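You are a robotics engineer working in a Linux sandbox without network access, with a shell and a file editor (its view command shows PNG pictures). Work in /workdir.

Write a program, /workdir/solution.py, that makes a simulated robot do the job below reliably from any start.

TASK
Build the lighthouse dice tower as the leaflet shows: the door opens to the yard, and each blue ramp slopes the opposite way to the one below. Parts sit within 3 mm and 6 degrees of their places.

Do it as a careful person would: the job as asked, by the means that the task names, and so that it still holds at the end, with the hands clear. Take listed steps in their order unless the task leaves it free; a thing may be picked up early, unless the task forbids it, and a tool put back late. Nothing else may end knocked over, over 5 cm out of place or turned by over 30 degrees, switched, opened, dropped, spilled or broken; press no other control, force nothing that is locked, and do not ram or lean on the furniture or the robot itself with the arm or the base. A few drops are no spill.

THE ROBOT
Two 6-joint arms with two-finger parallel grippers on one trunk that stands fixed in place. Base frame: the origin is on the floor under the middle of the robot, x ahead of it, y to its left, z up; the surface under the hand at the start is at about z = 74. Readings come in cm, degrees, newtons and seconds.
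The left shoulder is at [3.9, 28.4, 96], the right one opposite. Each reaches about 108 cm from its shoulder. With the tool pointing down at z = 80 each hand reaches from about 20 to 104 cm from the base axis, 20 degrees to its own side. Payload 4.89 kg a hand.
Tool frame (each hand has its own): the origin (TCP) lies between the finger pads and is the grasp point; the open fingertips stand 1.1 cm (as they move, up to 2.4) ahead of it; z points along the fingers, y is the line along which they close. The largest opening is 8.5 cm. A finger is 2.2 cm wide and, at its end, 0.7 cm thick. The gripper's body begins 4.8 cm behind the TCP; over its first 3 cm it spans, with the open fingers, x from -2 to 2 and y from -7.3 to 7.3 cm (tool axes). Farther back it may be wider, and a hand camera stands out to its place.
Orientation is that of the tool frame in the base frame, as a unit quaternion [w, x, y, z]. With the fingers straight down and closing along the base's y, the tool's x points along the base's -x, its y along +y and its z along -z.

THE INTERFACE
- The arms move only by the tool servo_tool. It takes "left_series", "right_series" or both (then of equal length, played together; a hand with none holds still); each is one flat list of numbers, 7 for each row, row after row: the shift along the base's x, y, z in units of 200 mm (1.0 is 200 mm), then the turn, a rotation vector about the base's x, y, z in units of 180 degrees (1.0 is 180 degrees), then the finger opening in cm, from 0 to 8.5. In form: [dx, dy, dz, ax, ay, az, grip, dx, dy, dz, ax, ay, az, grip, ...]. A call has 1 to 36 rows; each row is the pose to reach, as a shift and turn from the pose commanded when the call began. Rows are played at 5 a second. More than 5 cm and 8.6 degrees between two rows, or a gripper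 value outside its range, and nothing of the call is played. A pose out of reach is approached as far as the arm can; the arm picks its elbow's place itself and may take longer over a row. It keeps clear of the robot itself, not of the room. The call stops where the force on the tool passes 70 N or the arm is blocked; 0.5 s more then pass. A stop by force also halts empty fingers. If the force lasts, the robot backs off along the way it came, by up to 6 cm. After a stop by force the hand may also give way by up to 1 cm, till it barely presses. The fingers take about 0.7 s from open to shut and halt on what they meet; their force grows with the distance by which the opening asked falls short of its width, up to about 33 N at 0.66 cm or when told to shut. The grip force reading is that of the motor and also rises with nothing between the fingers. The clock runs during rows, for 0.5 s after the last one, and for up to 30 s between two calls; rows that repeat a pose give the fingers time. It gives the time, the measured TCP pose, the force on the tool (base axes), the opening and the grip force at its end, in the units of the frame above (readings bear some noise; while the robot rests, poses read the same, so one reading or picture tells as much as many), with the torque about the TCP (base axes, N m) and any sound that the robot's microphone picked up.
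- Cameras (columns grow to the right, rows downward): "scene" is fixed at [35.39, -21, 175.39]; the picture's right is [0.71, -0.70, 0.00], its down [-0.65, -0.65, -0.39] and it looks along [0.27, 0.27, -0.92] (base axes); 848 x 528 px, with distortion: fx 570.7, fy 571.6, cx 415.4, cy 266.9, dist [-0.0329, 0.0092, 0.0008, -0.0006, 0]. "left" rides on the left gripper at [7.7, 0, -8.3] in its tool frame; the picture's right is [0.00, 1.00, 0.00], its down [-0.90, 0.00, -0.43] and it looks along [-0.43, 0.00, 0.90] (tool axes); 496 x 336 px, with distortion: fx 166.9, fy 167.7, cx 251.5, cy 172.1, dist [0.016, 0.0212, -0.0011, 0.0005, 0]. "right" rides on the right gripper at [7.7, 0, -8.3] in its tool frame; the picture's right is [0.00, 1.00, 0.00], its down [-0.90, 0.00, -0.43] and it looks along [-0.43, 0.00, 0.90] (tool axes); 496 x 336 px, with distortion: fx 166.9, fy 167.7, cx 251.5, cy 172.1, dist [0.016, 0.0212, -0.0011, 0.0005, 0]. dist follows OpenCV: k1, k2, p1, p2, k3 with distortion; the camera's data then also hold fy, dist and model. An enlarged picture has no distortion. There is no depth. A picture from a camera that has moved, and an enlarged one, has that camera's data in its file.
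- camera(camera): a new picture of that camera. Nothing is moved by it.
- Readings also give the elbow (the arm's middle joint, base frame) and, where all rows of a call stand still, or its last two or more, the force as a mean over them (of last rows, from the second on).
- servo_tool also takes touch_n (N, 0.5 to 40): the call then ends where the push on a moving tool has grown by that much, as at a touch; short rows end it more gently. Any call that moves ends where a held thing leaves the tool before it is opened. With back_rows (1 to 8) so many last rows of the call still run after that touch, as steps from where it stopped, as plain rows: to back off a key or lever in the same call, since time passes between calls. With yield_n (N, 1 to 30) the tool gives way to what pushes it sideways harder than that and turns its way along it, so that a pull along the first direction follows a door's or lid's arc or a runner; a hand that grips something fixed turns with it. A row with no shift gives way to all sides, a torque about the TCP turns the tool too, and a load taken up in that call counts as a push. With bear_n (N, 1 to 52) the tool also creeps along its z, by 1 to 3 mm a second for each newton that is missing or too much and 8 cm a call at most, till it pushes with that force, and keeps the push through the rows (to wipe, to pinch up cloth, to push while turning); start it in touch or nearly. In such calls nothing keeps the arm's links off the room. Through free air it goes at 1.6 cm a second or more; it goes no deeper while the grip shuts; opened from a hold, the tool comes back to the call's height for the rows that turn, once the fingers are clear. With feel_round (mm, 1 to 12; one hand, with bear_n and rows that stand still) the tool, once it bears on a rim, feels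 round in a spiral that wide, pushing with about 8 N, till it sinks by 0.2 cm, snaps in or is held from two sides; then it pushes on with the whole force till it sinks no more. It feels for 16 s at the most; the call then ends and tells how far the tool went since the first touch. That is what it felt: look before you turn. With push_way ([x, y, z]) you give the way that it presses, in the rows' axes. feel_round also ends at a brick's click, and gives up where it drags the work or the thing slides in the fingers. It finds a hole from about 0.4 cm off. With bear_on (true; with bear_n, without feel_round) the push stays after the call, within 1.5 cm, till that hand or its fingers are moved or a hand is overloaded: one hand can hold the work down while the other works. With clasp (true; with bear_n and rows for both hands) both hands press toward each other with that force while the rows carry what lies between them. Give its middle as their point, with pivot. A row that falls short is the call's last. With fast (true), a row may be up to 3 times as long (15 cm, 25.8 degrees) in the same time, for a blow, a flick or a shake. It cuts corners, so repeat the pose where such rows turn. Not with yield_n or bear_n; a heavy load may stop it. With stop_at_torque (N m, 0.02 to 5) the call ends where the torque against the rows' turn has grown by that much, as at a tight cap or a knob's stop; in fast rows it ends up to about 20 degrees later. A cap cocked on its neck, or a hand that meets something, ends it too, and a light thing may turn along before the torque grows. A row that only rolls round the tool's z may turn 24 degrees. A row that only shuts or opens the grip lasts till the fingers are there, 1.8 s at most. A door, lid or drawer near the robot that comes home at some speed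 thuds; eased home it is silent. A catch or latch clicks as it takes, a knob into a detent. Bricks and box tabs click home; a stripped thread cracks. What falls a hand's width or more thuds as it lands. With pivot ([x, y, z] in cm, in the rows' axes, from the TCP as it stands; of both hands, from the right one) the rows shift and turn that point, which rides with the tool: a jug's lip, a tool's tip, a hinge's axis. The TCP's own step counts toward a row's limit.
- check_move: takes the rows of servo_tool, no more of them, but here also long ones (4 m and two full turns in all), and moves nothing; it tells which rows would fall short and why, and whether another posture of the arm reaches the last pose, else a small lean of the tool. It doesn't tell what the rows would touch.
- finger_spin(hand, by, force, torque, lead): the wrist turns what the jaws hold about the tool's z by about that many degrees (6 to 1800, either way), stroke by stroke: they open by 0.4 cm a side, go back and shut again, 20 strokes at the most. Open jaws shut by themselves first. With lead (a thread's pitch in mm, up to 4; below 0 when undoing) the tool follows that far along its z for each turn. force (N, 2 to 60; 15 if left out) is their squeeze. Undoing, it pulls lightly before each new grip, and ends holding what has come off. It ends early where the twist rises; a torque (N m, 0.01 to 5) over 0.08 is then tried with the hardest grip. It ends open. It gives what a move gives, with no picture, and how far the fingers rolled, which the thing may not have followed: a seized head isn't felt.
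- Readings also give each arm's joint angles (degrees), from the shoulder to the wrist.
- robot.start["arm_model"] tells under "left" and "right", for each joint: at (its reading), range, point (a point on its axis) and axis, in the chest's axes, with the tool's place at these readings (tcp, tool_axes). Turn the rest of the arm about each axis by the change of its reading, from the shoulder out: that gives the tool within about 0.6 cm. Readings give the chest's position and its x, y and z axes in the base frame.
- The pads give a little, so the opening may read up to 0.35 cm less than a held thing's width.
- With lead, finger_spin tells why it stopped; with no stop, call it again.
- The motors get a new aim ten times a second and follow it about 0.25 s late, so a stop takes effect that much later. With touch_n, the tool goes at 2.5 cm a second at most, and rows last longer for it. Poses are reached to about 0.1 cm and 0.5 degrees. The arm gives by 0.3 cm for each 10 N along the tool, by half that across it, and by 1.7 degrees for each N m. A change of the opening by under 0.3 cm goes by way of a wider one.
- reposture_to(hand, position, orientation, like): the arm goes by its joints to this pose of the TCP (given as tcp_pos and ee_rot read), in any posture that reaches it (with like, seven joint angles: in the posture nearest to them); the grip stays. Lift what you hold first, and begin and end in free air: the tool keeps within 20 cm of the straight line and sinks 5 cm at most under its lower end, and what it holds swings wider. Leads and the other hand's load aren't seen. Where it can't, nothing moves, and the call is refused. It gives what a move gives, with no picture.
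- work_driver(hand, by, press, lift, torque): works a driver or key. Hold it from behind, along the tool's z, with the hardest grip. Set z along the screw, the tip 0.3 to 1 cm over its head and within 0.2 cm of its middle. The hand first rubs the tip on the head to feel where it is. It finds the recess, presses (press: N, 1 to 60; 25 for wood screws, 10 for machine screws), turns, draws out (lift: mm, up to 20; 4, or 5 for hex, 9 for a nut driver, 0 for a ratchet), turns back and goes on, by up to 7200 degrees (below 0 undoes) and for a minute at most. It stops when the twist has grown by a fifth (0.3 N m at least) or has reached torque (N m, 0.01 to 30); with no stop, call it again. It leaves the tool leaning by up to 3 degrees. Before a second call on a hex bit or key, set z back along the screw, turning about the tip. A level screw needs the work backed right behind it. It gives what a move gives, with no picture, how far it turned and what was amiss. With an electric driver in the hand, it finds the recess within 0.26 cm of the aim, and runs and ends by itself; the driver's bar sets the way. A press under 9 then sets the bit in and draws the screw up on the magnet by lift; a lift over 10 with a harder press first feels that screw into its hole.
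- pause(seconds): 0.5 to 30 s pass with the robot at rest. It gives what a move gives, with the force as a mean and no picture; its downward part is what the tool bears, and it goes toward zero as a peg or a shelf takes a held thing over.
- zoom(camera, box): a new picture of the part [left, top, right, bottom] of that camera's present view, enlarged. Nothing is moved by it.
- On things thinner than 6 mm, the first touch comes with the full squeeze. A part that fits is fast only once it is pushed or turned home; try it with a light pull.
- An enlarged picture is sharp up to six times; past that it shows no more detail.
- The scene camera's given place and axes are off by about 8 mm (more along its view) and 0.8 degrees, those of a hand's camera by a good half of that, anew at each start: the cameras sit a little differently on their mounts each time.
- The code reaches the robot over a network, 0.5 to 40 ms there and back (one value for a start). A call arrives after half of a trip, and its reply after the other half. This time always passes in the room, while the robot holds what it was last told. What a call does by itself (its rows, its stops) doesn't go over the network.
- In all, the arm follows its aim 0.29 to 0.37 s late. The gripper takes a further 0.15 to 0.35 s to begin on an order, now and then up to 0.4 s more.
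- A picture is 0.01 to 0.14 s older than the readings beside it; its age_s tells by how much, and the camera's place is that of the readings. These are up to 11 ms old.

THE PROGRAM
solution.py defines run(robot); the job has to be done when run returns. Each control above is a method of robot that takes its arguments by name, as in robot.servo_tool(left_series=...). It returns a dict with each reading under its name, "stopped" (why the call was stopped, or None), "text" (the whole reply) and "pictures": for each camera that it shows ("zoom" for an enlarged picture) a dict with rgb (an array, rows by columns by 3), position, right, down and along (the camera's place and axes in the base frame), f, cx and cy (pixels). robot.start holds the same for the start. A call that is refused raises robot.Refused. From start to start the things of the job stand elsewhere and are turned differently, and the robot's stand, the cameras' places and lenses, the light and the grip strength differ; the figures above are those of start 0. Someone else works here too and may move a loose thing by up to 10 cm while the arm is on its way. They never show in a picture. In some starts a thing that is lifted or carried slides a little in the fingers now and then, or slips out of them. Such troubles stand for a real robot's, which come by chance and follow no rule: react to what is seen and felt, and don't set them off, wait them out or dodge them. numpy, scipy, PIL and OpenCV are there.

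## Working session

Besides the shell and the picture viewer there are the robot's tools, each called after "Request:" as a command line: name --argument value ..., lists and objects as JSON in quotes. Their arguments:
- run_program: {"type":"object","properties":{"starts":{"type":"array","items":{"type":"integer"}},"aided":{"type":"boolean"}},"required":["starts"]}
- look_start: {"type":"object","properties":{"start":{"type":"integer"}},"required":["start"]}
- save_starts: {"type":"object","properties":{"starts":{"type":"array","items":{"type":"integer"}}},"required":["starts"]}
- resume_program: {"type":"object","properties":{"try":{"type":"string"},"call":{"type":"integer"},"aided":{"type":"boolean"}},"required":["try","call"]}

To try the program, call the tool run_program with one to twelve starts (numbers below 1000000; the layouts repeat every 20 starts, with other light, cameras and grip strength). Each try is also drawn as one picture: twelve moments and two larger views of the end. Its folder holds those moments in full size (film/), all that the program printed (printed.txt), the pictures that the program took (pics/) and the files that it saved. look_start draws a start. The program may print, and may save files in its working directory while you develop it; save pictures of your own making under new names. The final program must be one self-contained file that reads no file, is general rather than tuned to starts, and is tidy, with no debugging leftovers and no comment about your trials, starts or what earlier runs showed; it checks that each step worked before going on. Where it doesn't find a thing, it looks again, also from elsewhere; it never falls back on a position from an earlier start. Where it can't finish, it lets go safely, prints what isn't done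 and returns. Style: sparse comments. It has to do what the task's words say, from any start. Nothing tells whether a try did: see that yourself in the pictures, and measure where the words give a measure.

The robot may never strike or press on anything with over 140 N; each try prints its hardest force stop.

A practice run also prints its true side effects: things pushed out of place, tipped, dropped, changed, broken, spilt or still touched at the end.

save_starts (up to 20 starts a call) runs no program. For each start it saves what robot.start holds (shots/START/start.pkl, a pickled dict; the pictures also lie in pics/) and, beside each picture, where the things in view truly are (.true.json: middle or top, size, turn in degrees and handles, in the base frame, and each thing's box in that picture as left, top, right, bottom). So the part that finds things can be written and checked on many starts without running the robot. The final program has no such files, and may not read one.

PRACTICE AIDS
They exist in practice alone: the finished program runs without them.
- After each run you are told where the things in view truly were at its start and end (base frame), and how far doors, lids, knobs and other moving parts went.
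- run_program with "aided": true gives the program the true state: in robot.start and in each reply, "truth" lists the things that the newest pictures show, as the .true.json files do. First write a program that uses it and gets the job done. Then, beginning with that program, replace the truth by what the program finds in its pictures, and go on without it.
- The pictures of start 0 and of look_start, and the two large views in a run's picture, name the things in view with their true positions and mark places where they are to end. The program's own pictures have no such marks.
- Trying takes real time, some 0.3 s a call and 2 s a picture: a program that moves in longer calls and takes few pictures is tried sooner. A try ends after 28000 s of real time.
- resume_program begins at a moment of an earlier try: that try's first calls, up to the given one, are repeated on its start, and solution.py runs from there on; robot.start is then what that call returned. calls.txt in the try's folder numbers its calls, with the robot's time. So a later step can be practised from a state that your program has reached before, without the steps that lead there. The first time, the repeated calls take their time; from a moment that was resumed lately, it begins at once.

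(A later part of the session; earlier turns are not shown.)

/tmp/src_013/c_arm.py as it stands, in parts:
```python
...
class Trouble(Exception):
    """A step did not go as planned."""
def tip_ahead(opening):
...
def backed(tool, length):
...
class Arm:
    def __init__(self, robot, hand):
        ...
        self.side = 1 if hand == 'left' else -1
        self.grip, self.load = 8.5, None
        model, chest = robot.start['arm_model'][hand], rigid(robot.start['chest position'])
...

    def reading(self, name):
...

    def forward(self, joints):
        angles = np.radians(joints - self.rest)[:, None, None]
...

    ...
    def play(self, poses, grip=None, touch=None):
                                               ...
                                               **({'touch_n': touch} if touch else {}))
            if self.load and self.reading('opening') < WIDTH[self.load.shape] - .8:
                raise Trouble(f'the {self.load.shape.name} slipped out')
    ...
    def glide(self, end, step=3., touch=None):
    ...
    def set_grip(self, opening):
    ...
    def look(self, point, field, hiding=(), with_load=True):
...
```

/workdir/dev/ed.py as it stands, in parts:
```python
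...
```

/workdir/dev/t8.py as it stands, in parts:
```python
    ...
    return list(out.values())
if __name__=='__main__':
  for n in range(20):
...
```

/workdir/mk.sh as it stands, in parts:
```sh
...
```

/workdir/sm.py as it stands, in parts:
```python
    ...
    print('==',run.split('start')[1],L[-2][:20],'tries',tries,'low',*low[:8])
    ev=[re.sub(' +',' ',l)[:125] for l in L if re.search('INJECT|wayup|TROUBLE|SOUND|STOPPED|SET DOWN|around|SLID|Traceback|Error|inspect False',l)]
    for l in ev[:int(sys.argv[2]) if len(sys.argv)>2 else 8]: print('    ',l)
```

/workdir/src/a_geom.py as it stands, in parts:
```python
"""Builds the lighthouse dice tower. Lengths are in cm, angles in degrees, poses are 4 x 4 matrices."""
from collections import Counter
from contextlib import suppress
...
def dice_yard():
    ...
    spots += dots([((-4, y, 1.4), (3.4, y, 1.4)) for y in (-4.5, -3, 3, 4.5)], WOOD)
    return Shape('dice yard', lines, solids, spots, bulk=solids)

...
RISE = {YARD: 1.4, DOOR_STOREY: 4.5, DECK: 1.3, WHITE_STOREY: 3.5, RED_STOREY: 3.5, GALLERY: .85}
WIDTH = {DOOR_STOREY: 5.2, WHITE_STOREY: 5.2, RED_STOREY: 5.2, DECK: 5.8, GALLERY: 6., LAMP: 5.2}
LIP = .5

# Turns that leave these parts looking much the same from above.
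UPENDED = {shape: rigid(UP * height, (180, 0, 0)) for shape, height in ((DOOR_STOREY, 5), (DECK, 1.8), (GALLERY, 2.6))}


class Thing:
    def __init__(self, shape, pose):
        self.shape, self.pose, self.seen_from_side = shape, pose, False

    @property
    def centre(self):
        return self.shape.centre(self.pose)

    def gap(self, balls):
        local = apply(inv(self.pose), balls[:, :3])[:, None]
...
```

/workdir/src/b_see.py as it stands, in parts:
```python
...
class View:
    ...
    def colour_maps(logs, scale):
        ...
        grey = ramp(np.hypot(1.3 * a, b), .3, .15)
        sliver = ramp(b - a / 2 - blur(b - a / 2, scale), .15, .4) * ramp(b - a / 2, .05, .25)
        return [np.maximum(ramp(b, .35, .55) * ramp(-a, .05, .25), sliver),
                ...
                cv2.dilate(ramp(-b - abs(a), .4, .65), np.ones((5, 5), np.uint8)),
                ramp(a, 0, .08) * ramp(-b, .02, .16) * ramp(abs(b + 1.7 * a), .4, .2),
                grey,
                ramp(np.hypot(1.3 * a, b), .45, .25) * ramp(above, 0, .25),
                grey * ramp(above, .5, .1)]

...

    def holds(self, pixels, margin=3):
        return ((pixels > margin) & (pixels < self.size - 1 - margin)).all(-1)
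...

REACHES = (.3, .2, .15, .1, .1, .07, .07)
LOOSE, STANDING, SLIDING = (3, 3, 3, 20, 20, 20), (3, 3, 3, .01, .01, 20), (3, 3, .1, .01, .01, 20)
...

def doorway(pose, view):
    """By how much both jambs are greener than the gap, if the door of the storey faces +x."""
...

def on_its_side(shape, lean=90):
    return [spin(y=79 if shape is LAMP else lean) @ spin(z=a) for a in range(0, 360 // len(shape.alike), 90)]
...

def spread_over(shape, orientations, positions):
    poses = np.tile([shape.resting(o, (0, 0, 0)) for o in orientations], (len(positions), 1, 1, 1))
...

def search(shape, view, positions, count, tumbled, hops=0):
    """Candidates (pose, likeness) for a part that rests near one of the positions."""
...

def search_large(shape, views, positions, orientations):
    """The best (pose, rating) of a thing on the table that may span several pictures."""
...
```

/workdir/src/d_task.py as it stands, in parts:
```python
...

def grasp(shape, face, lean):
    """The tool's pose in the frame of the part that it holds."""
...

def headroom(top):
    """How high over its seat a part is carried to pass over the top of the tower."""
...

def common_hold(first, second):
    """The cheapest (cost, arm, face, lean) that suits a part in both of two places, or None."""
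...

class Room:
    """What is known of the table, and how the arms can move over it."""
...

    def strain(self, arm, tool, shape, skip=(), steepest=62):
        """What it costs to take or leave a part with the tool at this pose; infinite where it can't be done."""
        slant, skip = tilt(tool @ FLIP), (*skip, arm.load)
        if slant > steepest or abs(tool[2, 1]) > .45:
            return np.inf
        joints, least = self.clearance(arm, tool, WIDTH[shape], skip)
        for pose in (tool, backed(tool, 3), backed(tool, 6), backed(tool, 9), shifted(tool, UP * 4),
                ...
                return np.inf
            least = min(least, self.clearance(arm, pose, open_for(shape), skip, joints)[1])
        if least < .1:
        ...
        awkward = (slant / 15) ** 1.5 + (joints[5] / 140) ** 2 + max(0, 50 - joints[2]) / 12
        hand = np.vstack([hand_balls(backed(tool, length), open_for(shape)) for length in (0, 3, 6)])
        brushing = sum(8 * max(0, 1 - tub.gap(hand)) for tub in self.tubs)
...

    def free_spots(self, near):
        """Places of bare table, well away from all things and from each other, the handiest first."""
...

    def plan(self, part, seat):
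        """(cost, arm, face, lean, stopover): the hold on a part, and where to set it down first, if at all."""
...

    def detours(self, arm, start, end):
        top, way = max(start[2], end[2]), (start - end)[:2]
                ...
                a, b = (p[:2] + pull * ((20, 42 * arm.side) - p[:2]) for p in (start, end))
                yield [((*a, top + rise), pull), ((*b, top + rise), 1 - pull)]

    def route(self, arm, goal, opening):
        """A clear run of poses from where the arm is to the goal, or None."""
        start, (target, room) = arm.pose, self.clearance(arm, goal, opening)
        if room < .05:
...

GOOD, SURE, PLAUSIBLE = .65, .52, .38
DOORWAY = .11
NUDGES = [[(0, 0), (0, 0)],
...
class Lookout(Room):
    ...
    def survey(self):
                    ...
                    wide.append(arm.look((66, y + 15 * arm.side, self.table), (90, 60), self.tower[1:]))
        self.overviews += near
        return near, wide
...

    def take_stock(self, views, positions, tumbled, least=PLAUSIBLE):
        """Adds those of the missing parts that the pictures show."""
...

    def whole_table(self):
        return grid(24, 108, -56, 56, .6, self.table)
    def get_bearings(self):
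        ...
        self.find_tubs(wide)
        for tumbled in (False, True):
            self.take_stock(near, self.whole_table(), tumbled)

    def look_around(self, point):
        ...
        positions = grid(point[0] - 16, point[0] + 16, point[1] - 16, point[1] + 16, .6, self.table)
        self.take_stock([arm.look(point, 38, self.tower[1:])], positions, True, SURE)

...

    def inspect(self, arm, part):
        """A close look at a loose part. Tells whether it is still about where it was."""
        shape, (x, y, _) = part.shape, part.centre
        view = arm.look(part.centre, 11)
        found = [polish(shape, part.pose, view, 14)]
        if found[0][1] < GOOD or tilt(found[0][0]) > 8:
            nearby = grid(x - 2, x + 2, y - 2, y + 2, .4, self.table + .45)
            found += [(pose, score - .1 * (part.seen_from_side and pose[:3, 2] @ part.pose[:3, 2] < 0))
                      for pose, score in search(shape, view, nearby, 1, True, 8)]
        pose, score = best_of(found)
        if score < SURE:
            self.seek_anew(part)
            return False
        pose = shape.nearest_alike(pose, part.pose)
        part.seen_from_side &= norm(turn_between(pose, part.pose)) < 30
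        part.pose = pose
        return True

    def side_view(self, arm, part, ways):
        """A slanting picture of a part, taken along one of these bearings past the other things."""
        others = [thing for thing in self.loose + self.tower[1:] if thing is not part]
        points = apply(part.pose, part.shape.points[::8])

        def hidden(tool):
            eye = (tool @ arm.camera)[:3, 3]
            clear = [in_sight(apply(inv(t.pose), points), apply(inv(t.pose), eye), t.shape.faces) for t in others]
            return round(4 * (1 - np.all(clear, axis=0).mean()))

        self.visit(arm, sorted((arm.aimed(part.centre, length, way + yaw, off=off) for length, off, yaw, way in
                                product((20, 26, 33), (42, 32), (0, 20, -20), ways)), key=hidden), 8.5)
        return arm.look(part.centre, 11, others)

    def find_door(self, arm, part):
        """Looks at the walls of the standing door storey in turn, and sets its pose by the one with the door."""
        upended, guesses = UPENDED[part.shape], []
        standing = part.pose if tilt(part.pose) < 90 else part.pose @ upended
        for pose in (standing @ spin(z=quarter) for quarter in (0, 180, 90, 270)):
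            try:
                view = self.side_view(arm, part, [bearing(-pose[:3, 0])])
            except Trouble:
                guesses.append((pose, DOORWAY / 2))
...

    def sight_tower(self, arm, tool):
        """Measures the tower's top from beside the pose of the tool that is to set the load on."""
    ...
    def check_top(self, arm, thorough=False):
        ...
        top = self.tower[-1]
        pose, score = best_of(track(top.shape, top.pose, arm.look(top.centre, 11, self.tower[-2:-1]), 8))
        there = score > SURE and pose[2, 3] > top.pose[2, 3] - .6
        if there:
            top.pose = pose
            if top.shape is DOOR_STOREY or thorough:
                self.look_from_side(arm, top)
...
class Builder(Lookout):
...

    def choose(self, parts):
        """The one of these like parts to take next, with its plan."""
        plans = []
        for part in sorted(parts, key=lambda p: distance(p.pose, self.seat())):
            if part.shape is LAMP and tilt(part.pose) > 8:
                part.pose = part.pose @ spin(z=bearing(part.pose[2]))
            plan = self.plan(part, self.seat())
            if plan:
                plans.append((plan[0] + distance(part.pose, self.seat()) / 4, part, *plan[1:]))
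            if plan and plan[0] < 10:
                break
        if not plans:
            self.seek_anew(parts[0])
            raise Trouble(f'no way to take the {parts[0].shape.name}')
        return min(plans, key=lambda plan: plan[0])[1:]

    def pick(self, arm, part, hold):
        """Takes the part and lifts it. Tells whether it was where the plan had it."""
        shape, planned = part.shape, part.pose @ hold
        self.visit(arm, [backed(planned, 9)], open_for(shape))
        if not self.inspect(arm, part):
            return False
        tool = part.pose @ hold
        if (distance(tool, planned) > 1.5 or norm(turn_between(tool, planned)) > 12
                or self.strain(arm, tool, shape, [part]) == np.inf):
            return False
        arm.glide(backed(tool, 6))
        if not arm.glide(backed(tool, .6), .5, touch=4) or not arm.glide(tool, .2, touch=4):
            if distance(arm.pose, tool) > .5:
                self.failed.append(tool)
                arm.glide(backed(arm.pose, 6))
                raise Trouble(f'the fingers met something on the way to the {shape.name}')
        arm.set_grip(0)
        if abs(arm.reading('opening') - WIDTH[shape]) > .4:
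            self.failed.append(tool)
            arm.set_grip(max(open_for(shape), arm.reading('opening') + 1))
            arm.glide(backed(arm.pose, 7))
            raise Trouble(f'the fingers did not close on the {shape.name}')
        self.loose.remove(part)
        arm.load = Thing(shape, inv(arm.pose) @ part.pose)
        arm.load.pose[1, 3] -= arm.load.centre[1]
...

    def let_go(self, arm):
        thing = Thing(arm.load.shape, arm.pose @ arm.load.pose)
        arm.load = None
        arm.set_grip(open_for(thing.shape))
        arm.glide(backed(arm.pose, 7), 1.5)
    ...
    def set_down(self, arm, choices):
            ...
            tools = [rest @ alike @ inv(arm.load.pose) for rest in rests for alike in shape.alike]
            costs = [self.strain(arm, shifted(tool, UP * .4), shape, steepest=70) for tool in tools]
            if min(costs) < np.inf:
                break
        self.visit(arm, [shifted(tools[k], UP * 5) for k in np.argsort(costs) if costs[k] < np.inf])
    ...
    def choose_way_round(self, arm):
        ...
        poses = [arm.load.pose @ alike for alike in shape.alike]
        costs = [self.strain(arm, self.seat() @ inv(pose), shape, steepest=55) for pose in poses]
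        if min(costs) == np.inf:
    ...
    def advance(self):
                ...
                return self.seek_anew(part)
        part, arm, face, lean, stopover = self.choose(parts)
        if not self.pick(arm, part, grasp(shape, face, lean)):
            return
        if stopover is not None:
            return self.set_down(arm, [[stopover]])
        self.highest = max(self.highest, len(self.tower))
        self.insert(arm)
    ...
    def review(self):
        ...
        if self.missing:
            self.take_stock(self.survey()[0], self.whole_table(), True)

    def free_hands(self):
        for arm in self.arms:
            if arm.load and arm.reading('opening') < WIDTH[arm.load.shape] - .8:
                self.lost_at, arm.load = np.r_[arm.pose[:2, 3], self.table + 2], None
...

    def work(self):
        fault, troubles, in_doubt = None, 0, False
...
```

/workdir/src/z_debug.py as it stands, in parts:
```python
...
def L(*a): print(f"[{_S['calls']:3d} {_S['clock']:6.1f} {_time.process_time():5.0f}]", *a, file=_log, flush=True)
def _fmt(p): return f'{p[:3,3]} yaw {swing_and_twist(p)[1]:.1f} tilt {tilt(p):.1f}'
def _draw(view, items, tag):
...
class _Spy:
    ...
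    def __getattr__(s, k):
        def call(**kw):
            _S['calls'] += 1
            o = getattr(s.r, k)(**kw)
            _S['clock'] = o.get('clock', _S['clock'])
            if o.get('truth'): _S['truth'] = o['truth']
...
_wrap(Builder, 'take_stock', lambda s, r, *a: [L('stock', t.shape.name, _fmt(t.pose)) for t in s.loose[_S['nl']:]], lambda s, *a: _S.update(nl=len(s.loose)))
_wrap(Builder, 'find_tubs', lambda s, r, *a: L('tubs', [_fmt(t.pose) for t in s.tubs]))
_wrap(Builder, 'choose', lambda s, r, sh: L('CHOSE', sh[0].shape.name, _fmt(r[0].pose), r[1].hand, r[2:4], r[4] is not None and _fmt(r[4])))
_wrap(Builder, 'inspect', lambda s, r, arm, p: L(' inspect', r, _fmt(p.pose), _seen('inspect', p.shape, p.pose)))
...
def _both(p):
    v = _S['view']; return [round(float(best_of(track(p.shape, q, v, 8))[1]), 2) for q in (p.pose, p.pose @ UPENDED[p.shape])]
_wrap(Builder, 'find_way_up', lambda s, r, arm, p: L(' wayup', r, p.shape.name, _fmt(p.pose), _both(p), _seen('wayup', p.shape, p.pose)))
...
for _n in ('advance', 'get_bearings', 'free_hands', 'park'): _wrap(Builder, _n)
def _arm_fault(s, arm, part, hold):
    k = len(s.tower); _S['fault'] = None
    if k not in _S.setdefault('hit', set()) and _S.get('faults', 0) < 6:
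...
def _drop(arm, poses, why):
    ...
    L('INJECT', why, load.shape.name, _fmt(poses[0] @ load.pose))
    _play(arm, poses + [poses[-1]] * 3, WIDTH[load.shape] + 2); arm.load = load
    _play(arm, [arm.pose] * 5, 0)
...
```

```bash
cd /workdir && rm -rf /tmp/src_015 && cp -r src /tmp/src_015 && cd dev && cat > /tmp/e1.py <<'E'
from ed import *
between(g,"WIDTH = {DOOR","class Thing:",'''LIP = .5

# Turns that leave these parts looking much the same.
TWINS = {DOOR_STOREY: [spin(z=a) for a in QUARTERS[1:]] + [spin(z=a) @ rigid(UP * 5, (180, 0, 0)) for a in QUARTERS],
         DECK: [rigid(UP * 1.8, (180, 0, 0))], GALLERY: [rigid(UP * 3.15, (180, 0, 0))]}


''')
sub(g,'''class Thing:
    def __init__(self, shape, pose):
        self.shape, self.pose, self.seen_from_side = shape, pose, False
''','''class Thing:
    """A shape at a pose. It is sure once the pose has been told from its twins."""

    def __init__(self, shape, pose, sure=False):
        self.shape, self.pose, self.sure = shape, pose, sure
''')
sub(b,'''        sliver = ramp(''','''        wood = ramp(a, 0, .08) * ramp(-b, .02, .16) * ramp(abs(b + 1.7 * a), .4, .2)
        sliver = ramp(''')
sub(b,'''                ramp(a, 0, .08) * ramp(-b, .02, .16) * ramp(abs(b + 1.7 * a), .4, .2),
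''','''                wood,
''')
sub(b,"grey * ramp(above, .5, .1)]","np.maximum(grey * ramp(above, .5, .1), wood * ramp(light - np.median(light), -.8, -1.2))]")
sub(b,'''REACHES = (.3''','''GOOD, SURE, PLAUSIBLE, FAINT, MARGIN = .65, .52, .38, .2, .06
REACHES = (.3''')
sub(d,"GOOD, SURE, PLAUSIBLE = .65, .52, .38\n","")
sub(b,'''def doorway(pose''','''def twins(shape, pose, view, margin=0):
    """Candidates (pose, likeness) among the twins of a pose, marked down by the margin."""
    return [(twin, score - margin)
            for turn in TWINS.get(shape, ()) for twin, score in track(shape, pose @ turn, view, 0)]


def doorway(pose''')
between(b,"def on_its_side(","def spread_over",'''def on_its_side(shape, lean=90, step=90):
    return [spin(y=lean) @ spin(z=a) for a in range(0, 360 // len(shape.alike), step)]


def upside_down(shape):
    return [] if shape in (WHITE_STOREY, RED_STOREY) else [spin(y=159 if shape is DECK else 180)]


def turned(rests, step, span=360):
    return [spin(z=a) @ rest for rest in rests for a in range(0, span, step)]


def postures(shape, tumbled):
    """The ways in which a loose part may rest on the table, each with its turns about the vertical."""
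    rests = [spin(y=79)] if shape is LAMP else on_its_side(shape) if tumbled else []
    if tumbled:
        rests += upside_down(shape) + ([spin(y=119) @ spin(z=180)] if shape is DECK else [])
    return [turned([spin()], 15, 360 // len(shape.alike))] + [turned([rest], 15) for rest in rests]


def leanings(shape):
    """The ways in which a part may lean on something else."""
    return [turned(on_its_side(shape, lean, 30), 15) for lean in range(30, 151 if upside_down(shape) else 91, 30)]


''')
between(b,"def search(shape","def search_large",'''def search(shape, view, positions, ways, count=1, hops=0):
    """Candidates (pose, likeness) for a part that rests near one of the positions in one of these ways."""
    positions = positions[view.holds(view.project(positions + UP * shape.middle[2]), 2 * view.scale)]
    for kind in np.unique(shape.colours[shape.colours >= 0]):
        if len(positions) and kind != YELLOW:
            nearby = blur(view.colour(kind), 1.8 * view.scale * view.shrink)
            positions = positions[view.value_at(nearby, positions + UP * shape.middle[2]) > .035]
    found = []
    for orientations in ways if len(positions) else []:
        poses = spread_over(shape, orientations, positions)
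        found += [polish(shape, pose, view, hops)
                  for pose in peaks(shape, poses, rate(shape, poses, [view], .28), count)]
    return found


def locate(shape, pose, view, margin=0):
    """The best (pose, likeness) near a pose or, if they beat that by the margin, of all poses on the same spot."""
    near = best_of(track(shape, pose, view, 14))
    if near[1] > GOOD and tilt(near[0]) < 8:
        return near
    x, y, _ = shape.centre(pose)
    nearby = grid(x - 2, x + 2, y - 2, y + 2, .5, apply(pose, shape.corners)[:, 2].min())
    found = search(shape, view, nearby, postures(shape, True) + leanings(shape), hops=6)
    found += twins(shape, best_of([near] + found)[0], view)
    return best_of([near] + [(other, score - margin) for other, score in found])


''')
sub(c,"self.grip, self.load = 8.5, None","self.grip, self.load, self.span = 8.5, None, 0")
sub(c,'''    def forward(self''','''    @property
    def dropped(self):
        return self.load is not None and self.reading('opening') < self.span - .8

    def forward(self''')
sub(c,"if self.load and self.reading('opening') < WIDTH[self.load.shape] - .8:","if self.dropped:")

between(d,"def grasp(shape","def headroom",'''ABOVE, BELOW = range(-90, 91, 15), [*range(-165, -90, 15), *range(105, 181, 15)]
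PLAY = 1.8

# Width of the part, the level that the fingertips reach on it, leans of the tool, and cost.
GRIPS = {DOOR_STOREY: [(5.2, 2.4, ABOVE, 0), (5.2, 2.6, BELOW, 0)],
         WHITE_STOREY: [(5.2, 1.4, ABOVE, 0), (5.2, 2.2, ABOVE, 6)],
         RED_STOREY: [(5.2, 1.4, ABOVE, 0), (5.2, 2.2, ABOVE, 6)],
         DECK: [(5.8, .3, ABOVE, 0), (5.8, 1.8, BELOW, 0), (4.3, 1.4, [0], 10), (4.3, .4, [180], 10)],
         GALLERY: [(6, .5, ABOVE, 0), (6, 2, BELOW, 0), (6, 1.6, [-15, 0, 15], 8), (6, 1, [180], 8)],
         LAMP: [(5.2, 3.55, ABOVE, 0), (3.8, 3.2, BELOW, 0)]}


class Hold:
    """A way to hold a part, with the tool's pose in the frame of the part."""

    def __init__(self, width, level, face, lean, cost):
        reach = abs(np.cos(np.radians(lean))) + 1.1 * abs(np.sin(np.radians(lean)))
        pads = rigid(UP * (level + reach if lean in ABOVE else level - reach), (0, 0, face))
        self.pose = backed(pads @ spin(y=lean) @ FLIP, tip_ahead(width) - 1)
        self.width, self.lean, self.cost = width, lean, cost + (lean / 45) ** 2


HOLDS = {shape: [Hold(width, level, face, lean, cost) for width, level, leans, cost in grips
                 for lean, face in product(leans, range(0, 360 // len(shape.alike), 90))
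                 if not (shape is DOOR_STOREY and face % 180 and lean in BELOW)]
         for shape, grips in GRIPS.items()}

Plan = namedtuple('Plan', 'cost part pose arm hold stop')


def stopovers(shape):
    """The postures in which a part may be left on the table, the nearest to upright first."""
    sides = on_its_side(shape, {DECK: 70, LAMP: 79}.get(shape, 90))  # a deck left leaning tips over the right way up
    span = 360 // len(shape.alike)
    return [turned([spin()], 45, span), turned(sides, 45), turned(upside_down(shape), 45, span)]


''')
sub(g,"from collections import Counter","from collections import Counter, namedtuple")
between(d,"def common_hold","class Room","")
sub(d,"def strain(self, arm, tool, shape, skip","def strain(self, arm, tool, width, skip")
sub(d,"if slant > steepest or abs(tool[2, 1]) > .45:","if slant > steepest:")
sub(d,"self.clearance(arm, tool, WIDTH[shape], skip)","self.clearance(arm, tool, width, skip)")
sub(d,"pose, open_for(shape), skip, joints)","pose, width + PLAY, skip, joints)")
sub(d,"length), open_for(shape)) for","length), width + PLAY) for")
between(d,"    def holds(self","    def free_spots",'''    def options(self, part, pose, among, steepest=62):
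        """Those of the pairs (arm, hold) that suit the part at this pose, each with its cost and best like pose."""
        found = {}
        for (arm, hold), alike in product(among, part.shape.alike):
            cost = hold.cost + self.strain(arm, pose @ alike @ hold.pose, hold.width, [part], steepest)
            if cost < found.get((arm, hold), (np.inf,))[0]:
                found[arm, hold] = cost, pose @ alike
        return found

''')
between(d,"    def plan(self","    def detours",'''    def plans(self, part, seat=None):
        """Ways to bring a part to its seat or else to a free spot, as near to upright as it can be turned."""
        shape, pairs = part.shape, list(product(self.arms, HOLDS[part.shape]))
        here = self.options(part, part.pose, pairs)

        def ending(there, stop=None, more=0):
            return [Plan(here[pair][0] + there[pair][0] + more, part, here[pair][1], *pair, stop) for pair in there]

        found = [] if seat is None else ending(self.options(part, seat, here, 47))
        for rests, spot in product(stopovers(shape), self.free_spots(part.centre) if here and not found else []):
            for stop in (shape.resting(rest, spot) for rest in rests):
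                there = self.options(part, stop, here)
                flatter = [pair for pair in pairs if 0 <= max(tilt(stop) - 38, 0) - abs(pair[1].lean) < 20]
                onward = there and self.options(part, stop, flatter)
                if onward:
                    found += ending(there, stop, 20 + min(cost for cost, _ in onward.values()))
            if found:
                break
        return found

''')
sub(d,'''                yield [((*a, top + rise), pull), ((*b, top + rise), 1 - pull)]
''','''                yield [((*a, top + rise), pull), ((*b, top + rise), 1 - pull)]
        for length in (5, 10):
            away = start[:2] + way * length / max(norm(way), 1)
            yield [((*away, start[2]), 0), ((*away, top + 3), 1), ((*end[:2], top + 3), 1)]
''')
sub(d,"self.overviews += near","self.overviews = near")
between(d,"    def take_stock","    def whole_table",'''    def candidates(self, views, positions, tumbled):
        """The (thing, score) that the pictures suggest for the missing parts, the likeliest first."""
        found = [(Thing(shape, grounded(shape, pose, view, self.table)),
                  score * colour_share(shape, pose, view) ** .2 * (1 if tilt(pose) < 30 else .9))
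                 for view, shape in product(views, self.missing) for pose, score in
                 search(shape, view, positions + UP * .45, postures(shape, tumbled), 5 if shape is DECK else 4)]
        return sorted(found, key=lambda pair: -self.credit(*pair))

    def take_stock(self, views):
        for thing, score in self.candidates(views, self.whole_table(), False):
            if self.missing[thing.shape] and self.credit(thing, score) > PLAUSIBLE:
                thing.sure = thing.shape is not DOOR_STOREY and tilt(thing.pose) < 5
                self.loose.append(thing)

    def track_down(self, views, positions):
        """Takes close looks at the likeliest places of the missing parts, and adds those that are there."""
        tried = []
        for thing, score in self.candidates(views, positions, True):
            if (not self.missing[thing.shape] or self.credit(thing, score) < FAINT or len(tried) > 3
                    or any(t.shape is thing.shape and norm(t.centre - thing.centre) < 3 for t in tried)):
                continue
            arm = self.arm_for(thing.centre)
            way = bearing(thing.centre - arm.pivots[0]) + 50 * (len(self.ghosts) % 3 - 1)
            with suppress(Trouble):
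                view = self.close_view(arm, thing, [way + a for a in (0, 60, -60, 120, -120)], 14, (22, 30))
                pose, score = locate(thing.shape, thing.pose, view)
                if score > SURE + MARGIN and self.credit(Thing(thing.shape, pose), score):
                    self.loose.append(Thing(thing.shape, pose))
                    continue
            tried.append(thing)
        self.ghosts += tried

''')
sub(d,'''        for tumbled in (False, True):
            self.take_stock(near, self.whole_table(), tumbled)
''','''        self.take_stock(near)
        self.track_down(near, self.whole_table())
''')
sub(d,"self.take_stock([arm.look(point, 38, self.tower[1:])], positions, True, SURE)","self.track_down([arm.look(point, 38, self.tower[1:])], positions)")
between(d,"    def inspect(self","    def sight_tower",'''    def inspect(self, arm, part):
        """A close look at a loose part. Tells whether it is still about where it was."""
        pose, score = locate(part.shape, part.pose, arm.look(part.centre, 11), MARGIN * part.sure)
        if score < SURE:
            self.seek_anew(part)
            return False
        pose = part.shape.nearest_alike(pose, part.pose)
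        part.sure &= norm(turn_between(pose, part.pose)) < 30
        part.pose = pose
        return True

    def close_view(self, arm, part, ways, field=11, slants=(42, 32)):
        """A slanting picture of a part, taken along one of these bearings past the other things."""
        others = [thing for thing in self.loose + self.tower[1:] if thing is not part]
        points = apply(part.pose, part.shape.points[::8])

        def hidden(tool):
            eye = (tool @ arm.camera)[:3, 3]
            clear = [in_sight(apply(inv(t.pose), points), apply(inv(t.pose), eye), t.shape.faces) for t in others]
            return round(4 * (1 - np.all(clear, axis=0).mean()))

        self.visit(arm, sorted((arm.aimed(part.centre, length, way + yaw, lean, off=slant - lean)
                                for lean, length, slant, yaw, way in
                                product((0, 20), (20, 26, 33), slants, (0, 20, -20), ways)), key=hidden), 8.5)
        return arm.look(part.centre, field, others)

    def find_way_up(self, arm, part):
        """Looks at a part from the side, and sets its pose to the twin that suits the picture best."""
        shape = part.shape
        ways = [bearing(part.pose[:3, 1]) + a for a in QUARTERS[::2 if shape is DECK else 1]]
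        view = self.close_view(arm, part, sorted(ways, key=lambda way: abs(wrap(way))))
        best = best_of(track(shape, part.pose, view, 8))
        for _ in range(1 if shape is DOOR_STOREY else 2):
            best = best_of([best] + twins(shape, best[0], view))
        if best[1] > SURE:
            part.pose = best[0]
        return best[1] > SURE

    def find_door(self, arm, part):
        """Looks at the walls of the upright door storey in turn, and sets its pose by the one with the door."""
        guesses = []
        for pose in [part.pose @ spin(z=quarter) for quarter in (0, 180, 90, 270)]:
            try:
                view = self.close_view(arm, part, [bearing(-pose[:3, 0])])
                pose, _ = best_of(track(part.shape, pose, view, 4))
                guesses.append((pose, doorway(pose, view)))
            except Trouble:
                guesses.append((pose, DOORWAY / 2))
            if guesses[-1][1] > DOORWAY:
                break
        part.pose = best_of(guesses)[0]

    def look_from_side(self, arm, part):
        """Settles what a view from above leaves open, if the arm can get there. Tells whether the part is there."""
        if part.shape in TWINS and not part.sure and abs(part.pose[2, 2]) > .8:
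            with suppress(Trouble):
                if not self.find_way_up(arm, part):
                    return False
                if part.shape is DOOR_STOREY and tilt(part.pose) < 90:
                    self.find_door(arm, part)
                part.sure = True
        return True

    def look_in_hand(self, arm, hops=2, sure=True):
        """Measures how the load sits between the fingers. Tells whether it has stayed as it was."""
        shape, tool = arm.load.shape, arm.pose
        view, expected = arm.look(apply(tool, arm.load.centre), 10, with_load=False), tool @ arm.load.pose

        def clamped(pose):
            local = inv(tool) @ pose
            askew = abs(local[1, 2]) if shape is LAMP else norm(np.sort(abs(local[1, :3]))[:2])
            return askew < .1 and abs(shape.centre(local)[1]) < .5

        found = track(shape, expected, view, hops)
        found += [] if sure else twins(shape, best_of(found)[0], view, MARGIN)
        found = [pair for pair in found if clamped(pair[0])]
        for turn, (x, z) in product((0, 15, -15, 35, -35), ((0, .8), (0, -.8), (.8, 0), (-.8, 0), (0, 2))):
            if best_of(found)[1] < GOOD:
                pose, score = polish(shape, tool @ rigid((x, 0, z), (0, turn, 0)) @ arm.load.pose, view)
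                found.append((pose, (score - .03) * clamped(pose)))
        pose, score = best_of(found)
        if score < SURE - MARGIN:
            raise Trouble(f'the {shape.name} cannot be made out in the hand')
        pose = shape.nearest_alike(pose, expected)
        arm.load.pose = inv(tool) @ pose
        return distance(pose, expected) < .4 and norm(turn_between(pose, expected)) < 3.5

''')
sub(d,'''        pose, score = best_of(track(top.shape, top.pose, arm.look(top.centre, 11, self.tower[-2:-1]), 8))
        there = score > SURE and pose[2, 3] > top.pose[2, 3] - .6
        if there:
''','''        view = arm.look(top.centre, 11, self.tower[-2:-1])
        found = track(top.shape, top.pose, view, 8)
        pose, score = best_of(found + twins(top.shape, best_of(found)[0], view, MARGIN))
        there = score > SURE and top.shape.centre(pose)[2] > top.centre[2] - 2
        if not there:
            pose, score = locate(top.shape, top.pose, view)
            there = score > GOOD and top.shape.centre(pose)[2] > top.centre[2] - 2
        if there:
''')
sub(d,"if top.shape is DOOR_STOREY or thorough:","if top.shape is DOOR_STOREY or thorough or tilt(pose) > 8:")
between(d,"    def choose(self","    def let_go",'''    def choose(self, parts):
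        """The plan for the handiest of these like parts or, if none can be taken, for a part that is in the way."""
        plans, seat = [], self.seat()
        for part in sorted(parts, key=lambda p: distance(p.pose, seat)):
            if part.shape is LAMP and 8 < tilt(part.pose) < 172:
                part.pose = part.pose @ spin(z=bearing(part.pose[2]))
            if all(plan.cost > 10 for plan in plans):
                plans += self.plans(part, seat)
        for other in sorted(self.loose, key=lambda p: norm(p.centre - parts[0].centre)):
            if not plans and other not in parts and norm(other.centre - parts[0].centre) < 11:
                plans = self.plans(other)
        if not plans:
            self.seek_anew(parts[0])
            raise Trouble(f'no way to take the {parts[0].shape.name}')
        return min(plans, key=lambda plan: plan.cost + distance(plan.pose, seat) / 4)

    def pick(self, plan):
        """Takes the part and lifts it. Tells whether it was where the plan had it."""
        _, part, part.pose, arm, hold, _ = plan
        planned = part.pose @ hold.pose
        self.visit(arm, [backed(planned, 9)], hold.width + PLAY)
        if not self.inspect(arm, part):
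            return False
        tool = part.pose @ hold.pose
        if (distance(tool, planned) > 1.5 or norm(turn_between(tool, planned)) > 12
                or self.strain(arm, tool, hold.width, [part], 66) == np.inf):
            return False
        arm.glide(backed(tool, 6))
        if not arm.glide(backed(tool, .6), .5, touch=4) or not arm.glide(tool, .2, touch=4):
            if distance(arm.pose, tool) > .5:
                self.failed.append(tool)
                arm.glide(backed(arm.pose, 6))
                raise Trouble(f'the fingers met something on the way to the {part.shape.name}')
        arm.set_grip(0)
        if abs(arm.reading('opening') - hold.width) > .4:
            self.failed.append(tool)
            arm.set_grip(max(hold.width + PLAY, arm.reading('opening') + 1))
            arm.glide(backed(arm.pose, 7))
            raise Trouble(f'the fingers did not close on the {part.shape.name}')
        self.loose.remove(part)
        arm.load, arm.span = Thing(part.shape, inv(arm.pose) @ part.pose), hold.width
        arm.load.pose[1, 3] -= arm.load.centre[1]
        arm.glide(shifted(arm.pose, UP * 7.5), 1.5)
        self.look_in_hand(arm, 8, part.sure)
        return True

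''')
sub(d,"arm.set_grip(open_for(thing.shape))","arm.set_grip(arm.span + PLAY)")
sub(d,"shifted(tool, UP * .4), shape, steepest=70)","shifted(tool, UP * .4), arm.span, steepest=70)")
sub(d,"if min(costs) < np.inf:\n                break","if np.isfinite(costs).any():\n                break")
sub(d,"self.seat() @ inv(pose), shape, steepest=55)","self.seat() @ inv(pose), arm.span, steepest=55)")
sub(d,'''        part, arm, face, lean, stopover = self.choose(parts)
        if not self.pick(arm, part, grasp(shape, face, lean)):
            return
        if stopover is not None:
            return self.set_down(arm, [[stopover]])
''','''        plan = self.choose(parts)
        arm = plan.arm
        if not self.pick(plan):
            return
        if plan.stop is not None:
            return self.set_down(arm, [[plan.stop]])
''')
sub(d,"self.take_stock(self.survey()[0], self.whole_table(), True)","self.track_down(self.survey()[0], self.whole_table())")
between(d,"            if arm.load and arm.reading('opening') <","    def work(self",'''            if arm.dropped:
                self.lost_at, arm.load = np.r_[arm.pose[:2, 3], self.table + 2], None
                arm.set_grip(arm.span + PLAY)
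            if arm.load:
                shape, spots = arm.load.shape, self.free_spots(arm.pose[:3, 3])
                self.set_down(arm, [[shape.resting(rest, spot) for spot, rest in product(spots, rests)]
                                    for rests in stopovers(shape) + [turned([FLIP @ arm.load.pose], 45)]])

''')
E
python3 /tmp/e1.py 2>&1 || (cp /tmp/e1.py . && python3 e1.py); grep -n 'WIDTH\|open_for\|UPENDED\|seen_from' ../src/[a-d]*.py
```

```text
Traceback (most recent call last):
  File "/tmp/e1.py", line 1, in <module>
    from ed import *
ModuleNotFoundError: No module named 'ed'
```

```bash
cd /workdir/dev && rm -f e1.py && cat > /tmp/e2.py <<'E'
import sys; sys.path.insert(0,'/workdir/dev')
from ed import *
sub(d,"if 0 <= max(tilt(stop) - 38, 0) - abs(pair[1].lean) < 20]","if abs(pair[1].lean) <= max(tilt(stop) - 33, 0)]")
sub(d,"(5.2, 3.55, ABOVE, 0)","(5.2, 3.35, ABOVE, 0)")
sub(z,"_wrap(Builder, 'find_tubs'","_wrap(Builder, 'track_down', lambda s, r, *a: [L('tracked', t.shape.name, _fmt(t.pose)) for t in s.loose[_S['nl']:]], lambda s, *a: _S.update(nl=len(s.loose)))\n_locate = locate\ndef locate(sh, p, v, *a):\n    r = _locate(sh, p, v, *a)\n    if _tb.extract_stack()[-2].name != 'inspect': L(' locate', _tb.extract_stack()[-2].name, sh.name, _fmt(r[0]), _seen('locate', sh, r[0]))\n    return r\n_wrap(Builder, 'find_tubs'")
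sub(z,"L('CHOSE', sh[0].shape.name, _fmt(r[0].pose), r[1].hand, r[2:4], r[4] is not None and _fmt(r[4]))","L('CHOSE', r.part.shape.name, _fmt(r.pose), r.arm.hand, r.hold.width, r.hold.lean, round(r.cost), r.stop is not None and _fmt(r.stop))")
sub(z,"return [round(float(best_of(track(p.shape, q, v, 8))[1]), 2) for q in (p.pose, p.pose @ UPENDED[p.shape])]","return [round(float(likeness(p.shape, fit(p.shape, p.pose @ t, [v]), v)), 2) for t in TWINS[p.shape]]")
sub(z,"def _arm_fault(s, arm, part, hold):\n    k =","def _arm_fault(s, plan):\n    part = plan.part; k =")
sub(z,"WIDTH[load.shape] + 2","arm.span + 2")
sub(z,"def _fmt(p): return f'{p[:3,3]} yaw {swing_and_twist(p)[1]:.1f} tilt {tilt(p):.1f}'","def _fmt(p): return f'{p[:3,3]} yaw {swing_and_twist(p)[1] if tilt(p) < 150 else bearing(p[:, 0]):.1f} tilt {tilt(p):.1f}'")
E
python3 /tmp/e2.py; cd .. && ./mk.sh && cd dev && export OMP_NUM_THREADS=1 OPENBLAS_NUM_THREADS=1 && cat > t21.py <<'E'
from t8 import *
def room(n,level):
    r=Builder(Fake(n)); T=truth(n); y=[o for o in T if o['name']=='dice yard'][0]
    r.tower=[Thing(YARD,rigid((y['centre'][0],y['centre'][1]+5.5,74),(0,0,-90)))]
    r.fixtures=[Thing(LEAFLET,rigid((88,y['centre'][1],74))@LEAFLET_LEAN)]
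    while len(r.tower)<=level: r.tower.append(Thing(r.steps_left[0][0],r.seat()))
    return r
def show(r,sh,pose,txt):
    part=Thing(sh,pose); r.loose=[part]; out=[]
    for k in range(5):
        t=time.process_time()
        try: p=r.choose([part])
        except Exception as e: out.append('NONE '+repr(e)[:40]); break
        out.append(f"{p.arm.hand[0]} w{p.hold.width} l{p.hold.lean} c{p.cost:.0f} {'seat' if p.stop is None else 'stop%d'%round(tilt(p.stop))} {time.process_time()-t:.1f}s")
        if p.stop is None: break
        part.pose=p.stop if not(sh is DECK and 60<tilt(p.stop)<80) else sh.resting(spin(z=20),(*p.stop[:2,3],74))
    print(sh.name,txt,'|',' -> '.join(out))
if __name__=='__main__':
  for level,(sh,_) in enumerate(STEPS):
    if level in (3,4,6): continue
    r=room(0,level); Y=r.tower[0].pose
    rests=[('up',spin())]+[('side',s) for s in on_its_side(sh,79 if sh is LAMP else 90)[:2]]+[('flip',s) for s in upside_down(sh)]
    for name,rest in rests:
        show(r,sh,sh.resting(spin(z=20)@rest,(60,-20,74)),name+' free')
        q=sh.resting(Y@rest,(0,0,75.4)); loc=apply(inv(placed(Y,(0,0,0)))@q,sh.corners)
        show(r,sh,shifted(q,apply(Y,(14.85-loc[:,0].max(),4.85-loc[:,1].max(),0))*(1,1,0)),name+' corner')
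E
time python3 t21.py
```

```text
1654 solution.py
green door storey up free | l w5.2 l0 c2 seat 1.2s
green door storey up corner | l w5.2 l0 c3 seat 1.4s
green door storey side free | r w5.2 l-45 c32 stop0 1.4s -> l w5.2 l0 c2 seat 1.2s
green door storey side corner | l w5.2 l-90 c38 stop90 1.5s -> l w5.2 l-45 c15 seat 0.4s
green door storey side free | r w5.2 l-45 c32 stop0 1.3s -> r w5.2 l0 c2 seat 1.4s
green door storey side corner | l w5.2 l-90 c38 stop90 1.4s -> r w5.2 l-30 c32 stop0 2.2s -> l w5.2 l0 c2 seat 1.6s
green door storey flip free | l w5.2 l-120 c52 stop90 3.0s -> r w5.2 l-30 c14 seat 0.4s
green door storey flip corner | l w5.2 l-120 c53 stop90 3.2s -> r w5.2 l-30 c14 seat 0.5s
ramp deck up free | l w5.8 l0 c3 seat 1.6s
ramp deck up corner | l w4.3 l0 c26 seat 0.5s
ramp deck side free | r w5.8 l-45 c16 seat 0.5s
ramp deck side corner | r w5.8 l-30 c20 seat 0.5s
ramp deck side free | r w5.8 l-45 c16 seat 0.4s
ramp deck side corner | r w5.8 l-30 c19 seat 0.4s
ramp deck flip free | r w5.8 l-105 c46 stop70 1.8s -> l w5.8 l0 c3 seat 1.9s
ramp deck flip corner | l w4.3 l180 c88 stop159 3.3s -> r w5.8 l120 c49 stop70 1.9s -> l w5.8 l0 c3 seat 1.7s
white storey up free | l w5.2 l0 c3 seat 3.4s
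white storey up corner | l w5.2 l15 c9 seat 3.7s
white storey side free | r w5.2 l-45 c15 seat 0.7s
white storey side corner | l w5.2 l-90 c38 stop90 3.4s -> r w5.2 l-30 c15 seat 1.0s
ramp deck up free | l w5.8 l0 c3 seat 2.2s
ramp deck up corner | l w4.3 l0 c26 seat 0.7s
ramp deck side free | r w5.8 l-45 c16 seat 0.7s
ramp deck side corner | r w5.8 l-30 c20 seat 0.6s
ramp deck side free | r w5.8 l-45 c16 seat 0.5s
ramp deck side corner | r w5.8 l-30 c19 seat 0.4s
ramp deck flip free | r w5.8 l-105 c46 stop70 2.3s -> l w5.8 l0 c3 seat 2.2s
ramp deck flip corner | NONE AttributeError("'Fake' object has no att
black gallery up free | l w6 l0 c3 seat 2.9s
black gallery up corner | l w6 l0 c20 seat 1.1s
black gallery side free | r w6 l-45 c15 seat 0.6s
black gallery side corner | r w6 l-30 c19 seat 0.6s
black gallery flip free | r w6 l-120 c51 stop90 3.4s -> r w6 l-30 c15 seat 0.6s
black gallery flip corner | l w6 l180 c86 stop180 1.7s -> r w6 l-120 c51 stop90 2.9s -> r w6 l-30 c15 seat 0.7s
lamp room up free | l w5.2 l0 c0 seat 4.2s
lamp room up corner | l w5.2 l0 c0 seat 4.0s
lamp room side free | r w5.2 l-30 c10 seat 1.2s
lamp room side corner | l w5.2 l-75 c34 stop79 4.0s -> l w5.2 l-30 c10 seat 1.3s
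lamp room flip free | r w3.8 l-120 c51 stop79 4.8s -> r w5.2 l-30 c10 seat 1.2s
lamp room flip corner | r w3.8 l-120 c53 stop79 5.1s -> r w5.2 l-30 c10 seat 1.6s
real	1m44.551s
user	1m43.266s
sys	0m0.728s
```

```bash
cd /workdir/dev && cat > /tmp/e2.py <<'E'
import sys; sys.path.insert(0,'/workdir/dev')
from ed import *
sub(d,"DECK: [(5.8, .3, ABOVE, 0), (5.8, 1.8, BELOW, 0), (4.3, 1.4, [0], 10), (4.3, .4, [180], 10)],","""DECK: [(5.8, .3, ABOVE, 0), (5.8, 1.8, BELOW, 0), (4.3, 1.4, [0], 10), (4.3, .4, [180], 10),
                (4.3, 1.35, [-15, 15], 14), (4.3, .45, [-165, 165], 14)],""")
sub(d,"(6, 1, [180], 8)]","(6, 1, [-165, 165, 180], 8)]")
sub(d,"cost + (lean / 45) ** 2","cost + (min(abs(lean), 180 - abs(lean)) / 45) ** 2")
E
python3 /tmp/e2.py; export OMP_NUM_THREADS=1 OPENBLAS_NUM_THREADS=1; cat t11.py; cat > t22.py <<'E'
from lib import *
import re,collections
R=collections.defaultdict(list)
for run in sorted(glob.glob('/workdir/runs/01[45]_start*')):
    if not os.path.exists(run+'/views.pkl'): continue
    T={}
    for l in open(run+'/log.txt'):
        m=re.search(r'^\[ *(\d+).*like ([\d.]+)',l)
        if m: T[int(m[1])]=float(m[2])
    for n,tag,s,p,v in views_of(run):
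        if s is GALLERY and n in T: R[tag,T[n]>.45].append(round(float(likeness(s,p,v)-T[n]),2))
for k in sorted(R): print(k,len(R[k]),sorted(R[k])[:4],sorted(R[k])[-3:])
E
python3 t22.py; python3 t18.py
```

```text
from lib import *
from t8 import truth
tumbled=int(sys.argv[1])
for run in sys.argv[2:]:
    n=int(run.split('start')[1]); tr=truth(n%20); t0=time.time()
    gains=[white_balance(picture(f'{run}/pics/000_{h}.png')['rgb']) for h in HANDS]
    fs=sorted(glob.glob(run+'/pics/*zoom.png'))[:8]; fs=[fs[k] for k in (0,1,3,4,5,7)]; res={}
    for k,f in enumerate(fs):
        v=View(picture(f),45,np.eye(4),(),gains[k//3])
        for sh in (DOOR_STOREY,WHITE_STOREY,RED_STOREY,DECK,GALLERY,LAMP):
            for p,l in search(sh,v,grid(24,108,-56,56,.6,74.45),4,tumbled):
                c=sh.centre(p); near=[o for o in tr if o['name'] in KIND and o['name']!='dice yard' and norm(c[:2]-o['centre'][:2])<3]
                m=[o for o in near if KIND[o['name']] is sh]
                if near and not m: res.setdefault('confused',[]).append((round(float(l),2),sh.name[:5],near[0]['name'][:5])); continue
                res.setdefault((sh.name,tuple(m[0]['centre']) if m else None),[]).append((round(float(l),2),c.round().tolist(),round(tilt(p))))
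    out=[]
    for o in tr:
        if o['name'] in KIND and o['name']!='dice yard':
            r=max(res.get((KIND[o['name']].name,tuple(o['centre'])),[(0,0,0)])); out.append(f"{o['name'][:3]} {r[0]}"+(f"(t{r[2]}!)" if abs(r[2]-o['tilt'])>15 else ''))
    print(n,round(time.time()-t0),*out); print('   false',sorted([(*max(r)[:3],k[0][:5]) for k,r in res.items() if k[1] is None])[::-1][:3],max(res.get('confused',[0])))
('confirm', False) 3 [0.0, 0.0, 0.0] [0.0, 0.0, 0.0]
('confirm', True) 18 [-0.01, -0.0, 0.0, 0.0] [-0.0, -0.0, -0.0]
('hand', True) 54 [-0.02, -0.01, -0.01, -0.01] [0.0, -0.0, -0.0]
('inspect', True) 23 [-0.03, -0.0, 0.0, -0.0] [0.01, 0.01, 0.03]
('tower', True) 17 [-0.0, -0.0, 0.0, 0.0] [0.0, 0.0, 0.0]
('wayup', True) 5 [0.0, 0.0, -0.0, 0.0] [-0.0, 0.0, 0.02]
[46.10348685 -0.19505462 77.00127359]
471 0.7589287674849736 (0.81, {-9: 0.76, 8: 0.94}) [0.05537172 0.12873727 0.01270571]
471 0.7595498503398559 (0.81, {-9: 0.76, 8: 0.94}) [0.05521189 0.12899877 0.01226841]
[46.10348685 -0.19505462 77.00127359]
473 0.6819395502825045 (0.78, {-9: 0.5, 8: 0.95}) [0.04352814 0.11738649 0.00880209]
473 0.6818598589922925 (0.78, {-9: 0.5, 8: 0.95}) [0.04395396 0.11762612 0.00913532]
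[46.10348685 -0.19505462 77.00127359]
479 0.4984695012747115 (0.57, {-9: 0.63, 8: 0.65}) [-1.39136141e-03 -5.84366337e-03  7.42024758e+00]
479 0.573968861900492 (0.63, {-9: 0.64, 8: 0.55}) [ 0.05554612 -0.1282182   7.27597985]
```

```bash
cd /workdir && python3 - <<'E'
import sys; sys.path.insert(0,'/workdir/dev')
from ed import *
sub(z,"            _S['calls'] += 1\n","            _S['calls'] += 1\n            if _S['calls'] > 850: raise SystemExit\n")
E
./mk.sh; sed -i "s/'INJECT|wayup|TROUBLE/'INJECT|tracked|TROUBLE/; s/|around|/|/" sm.py
```

```text
1656 solution.py
```

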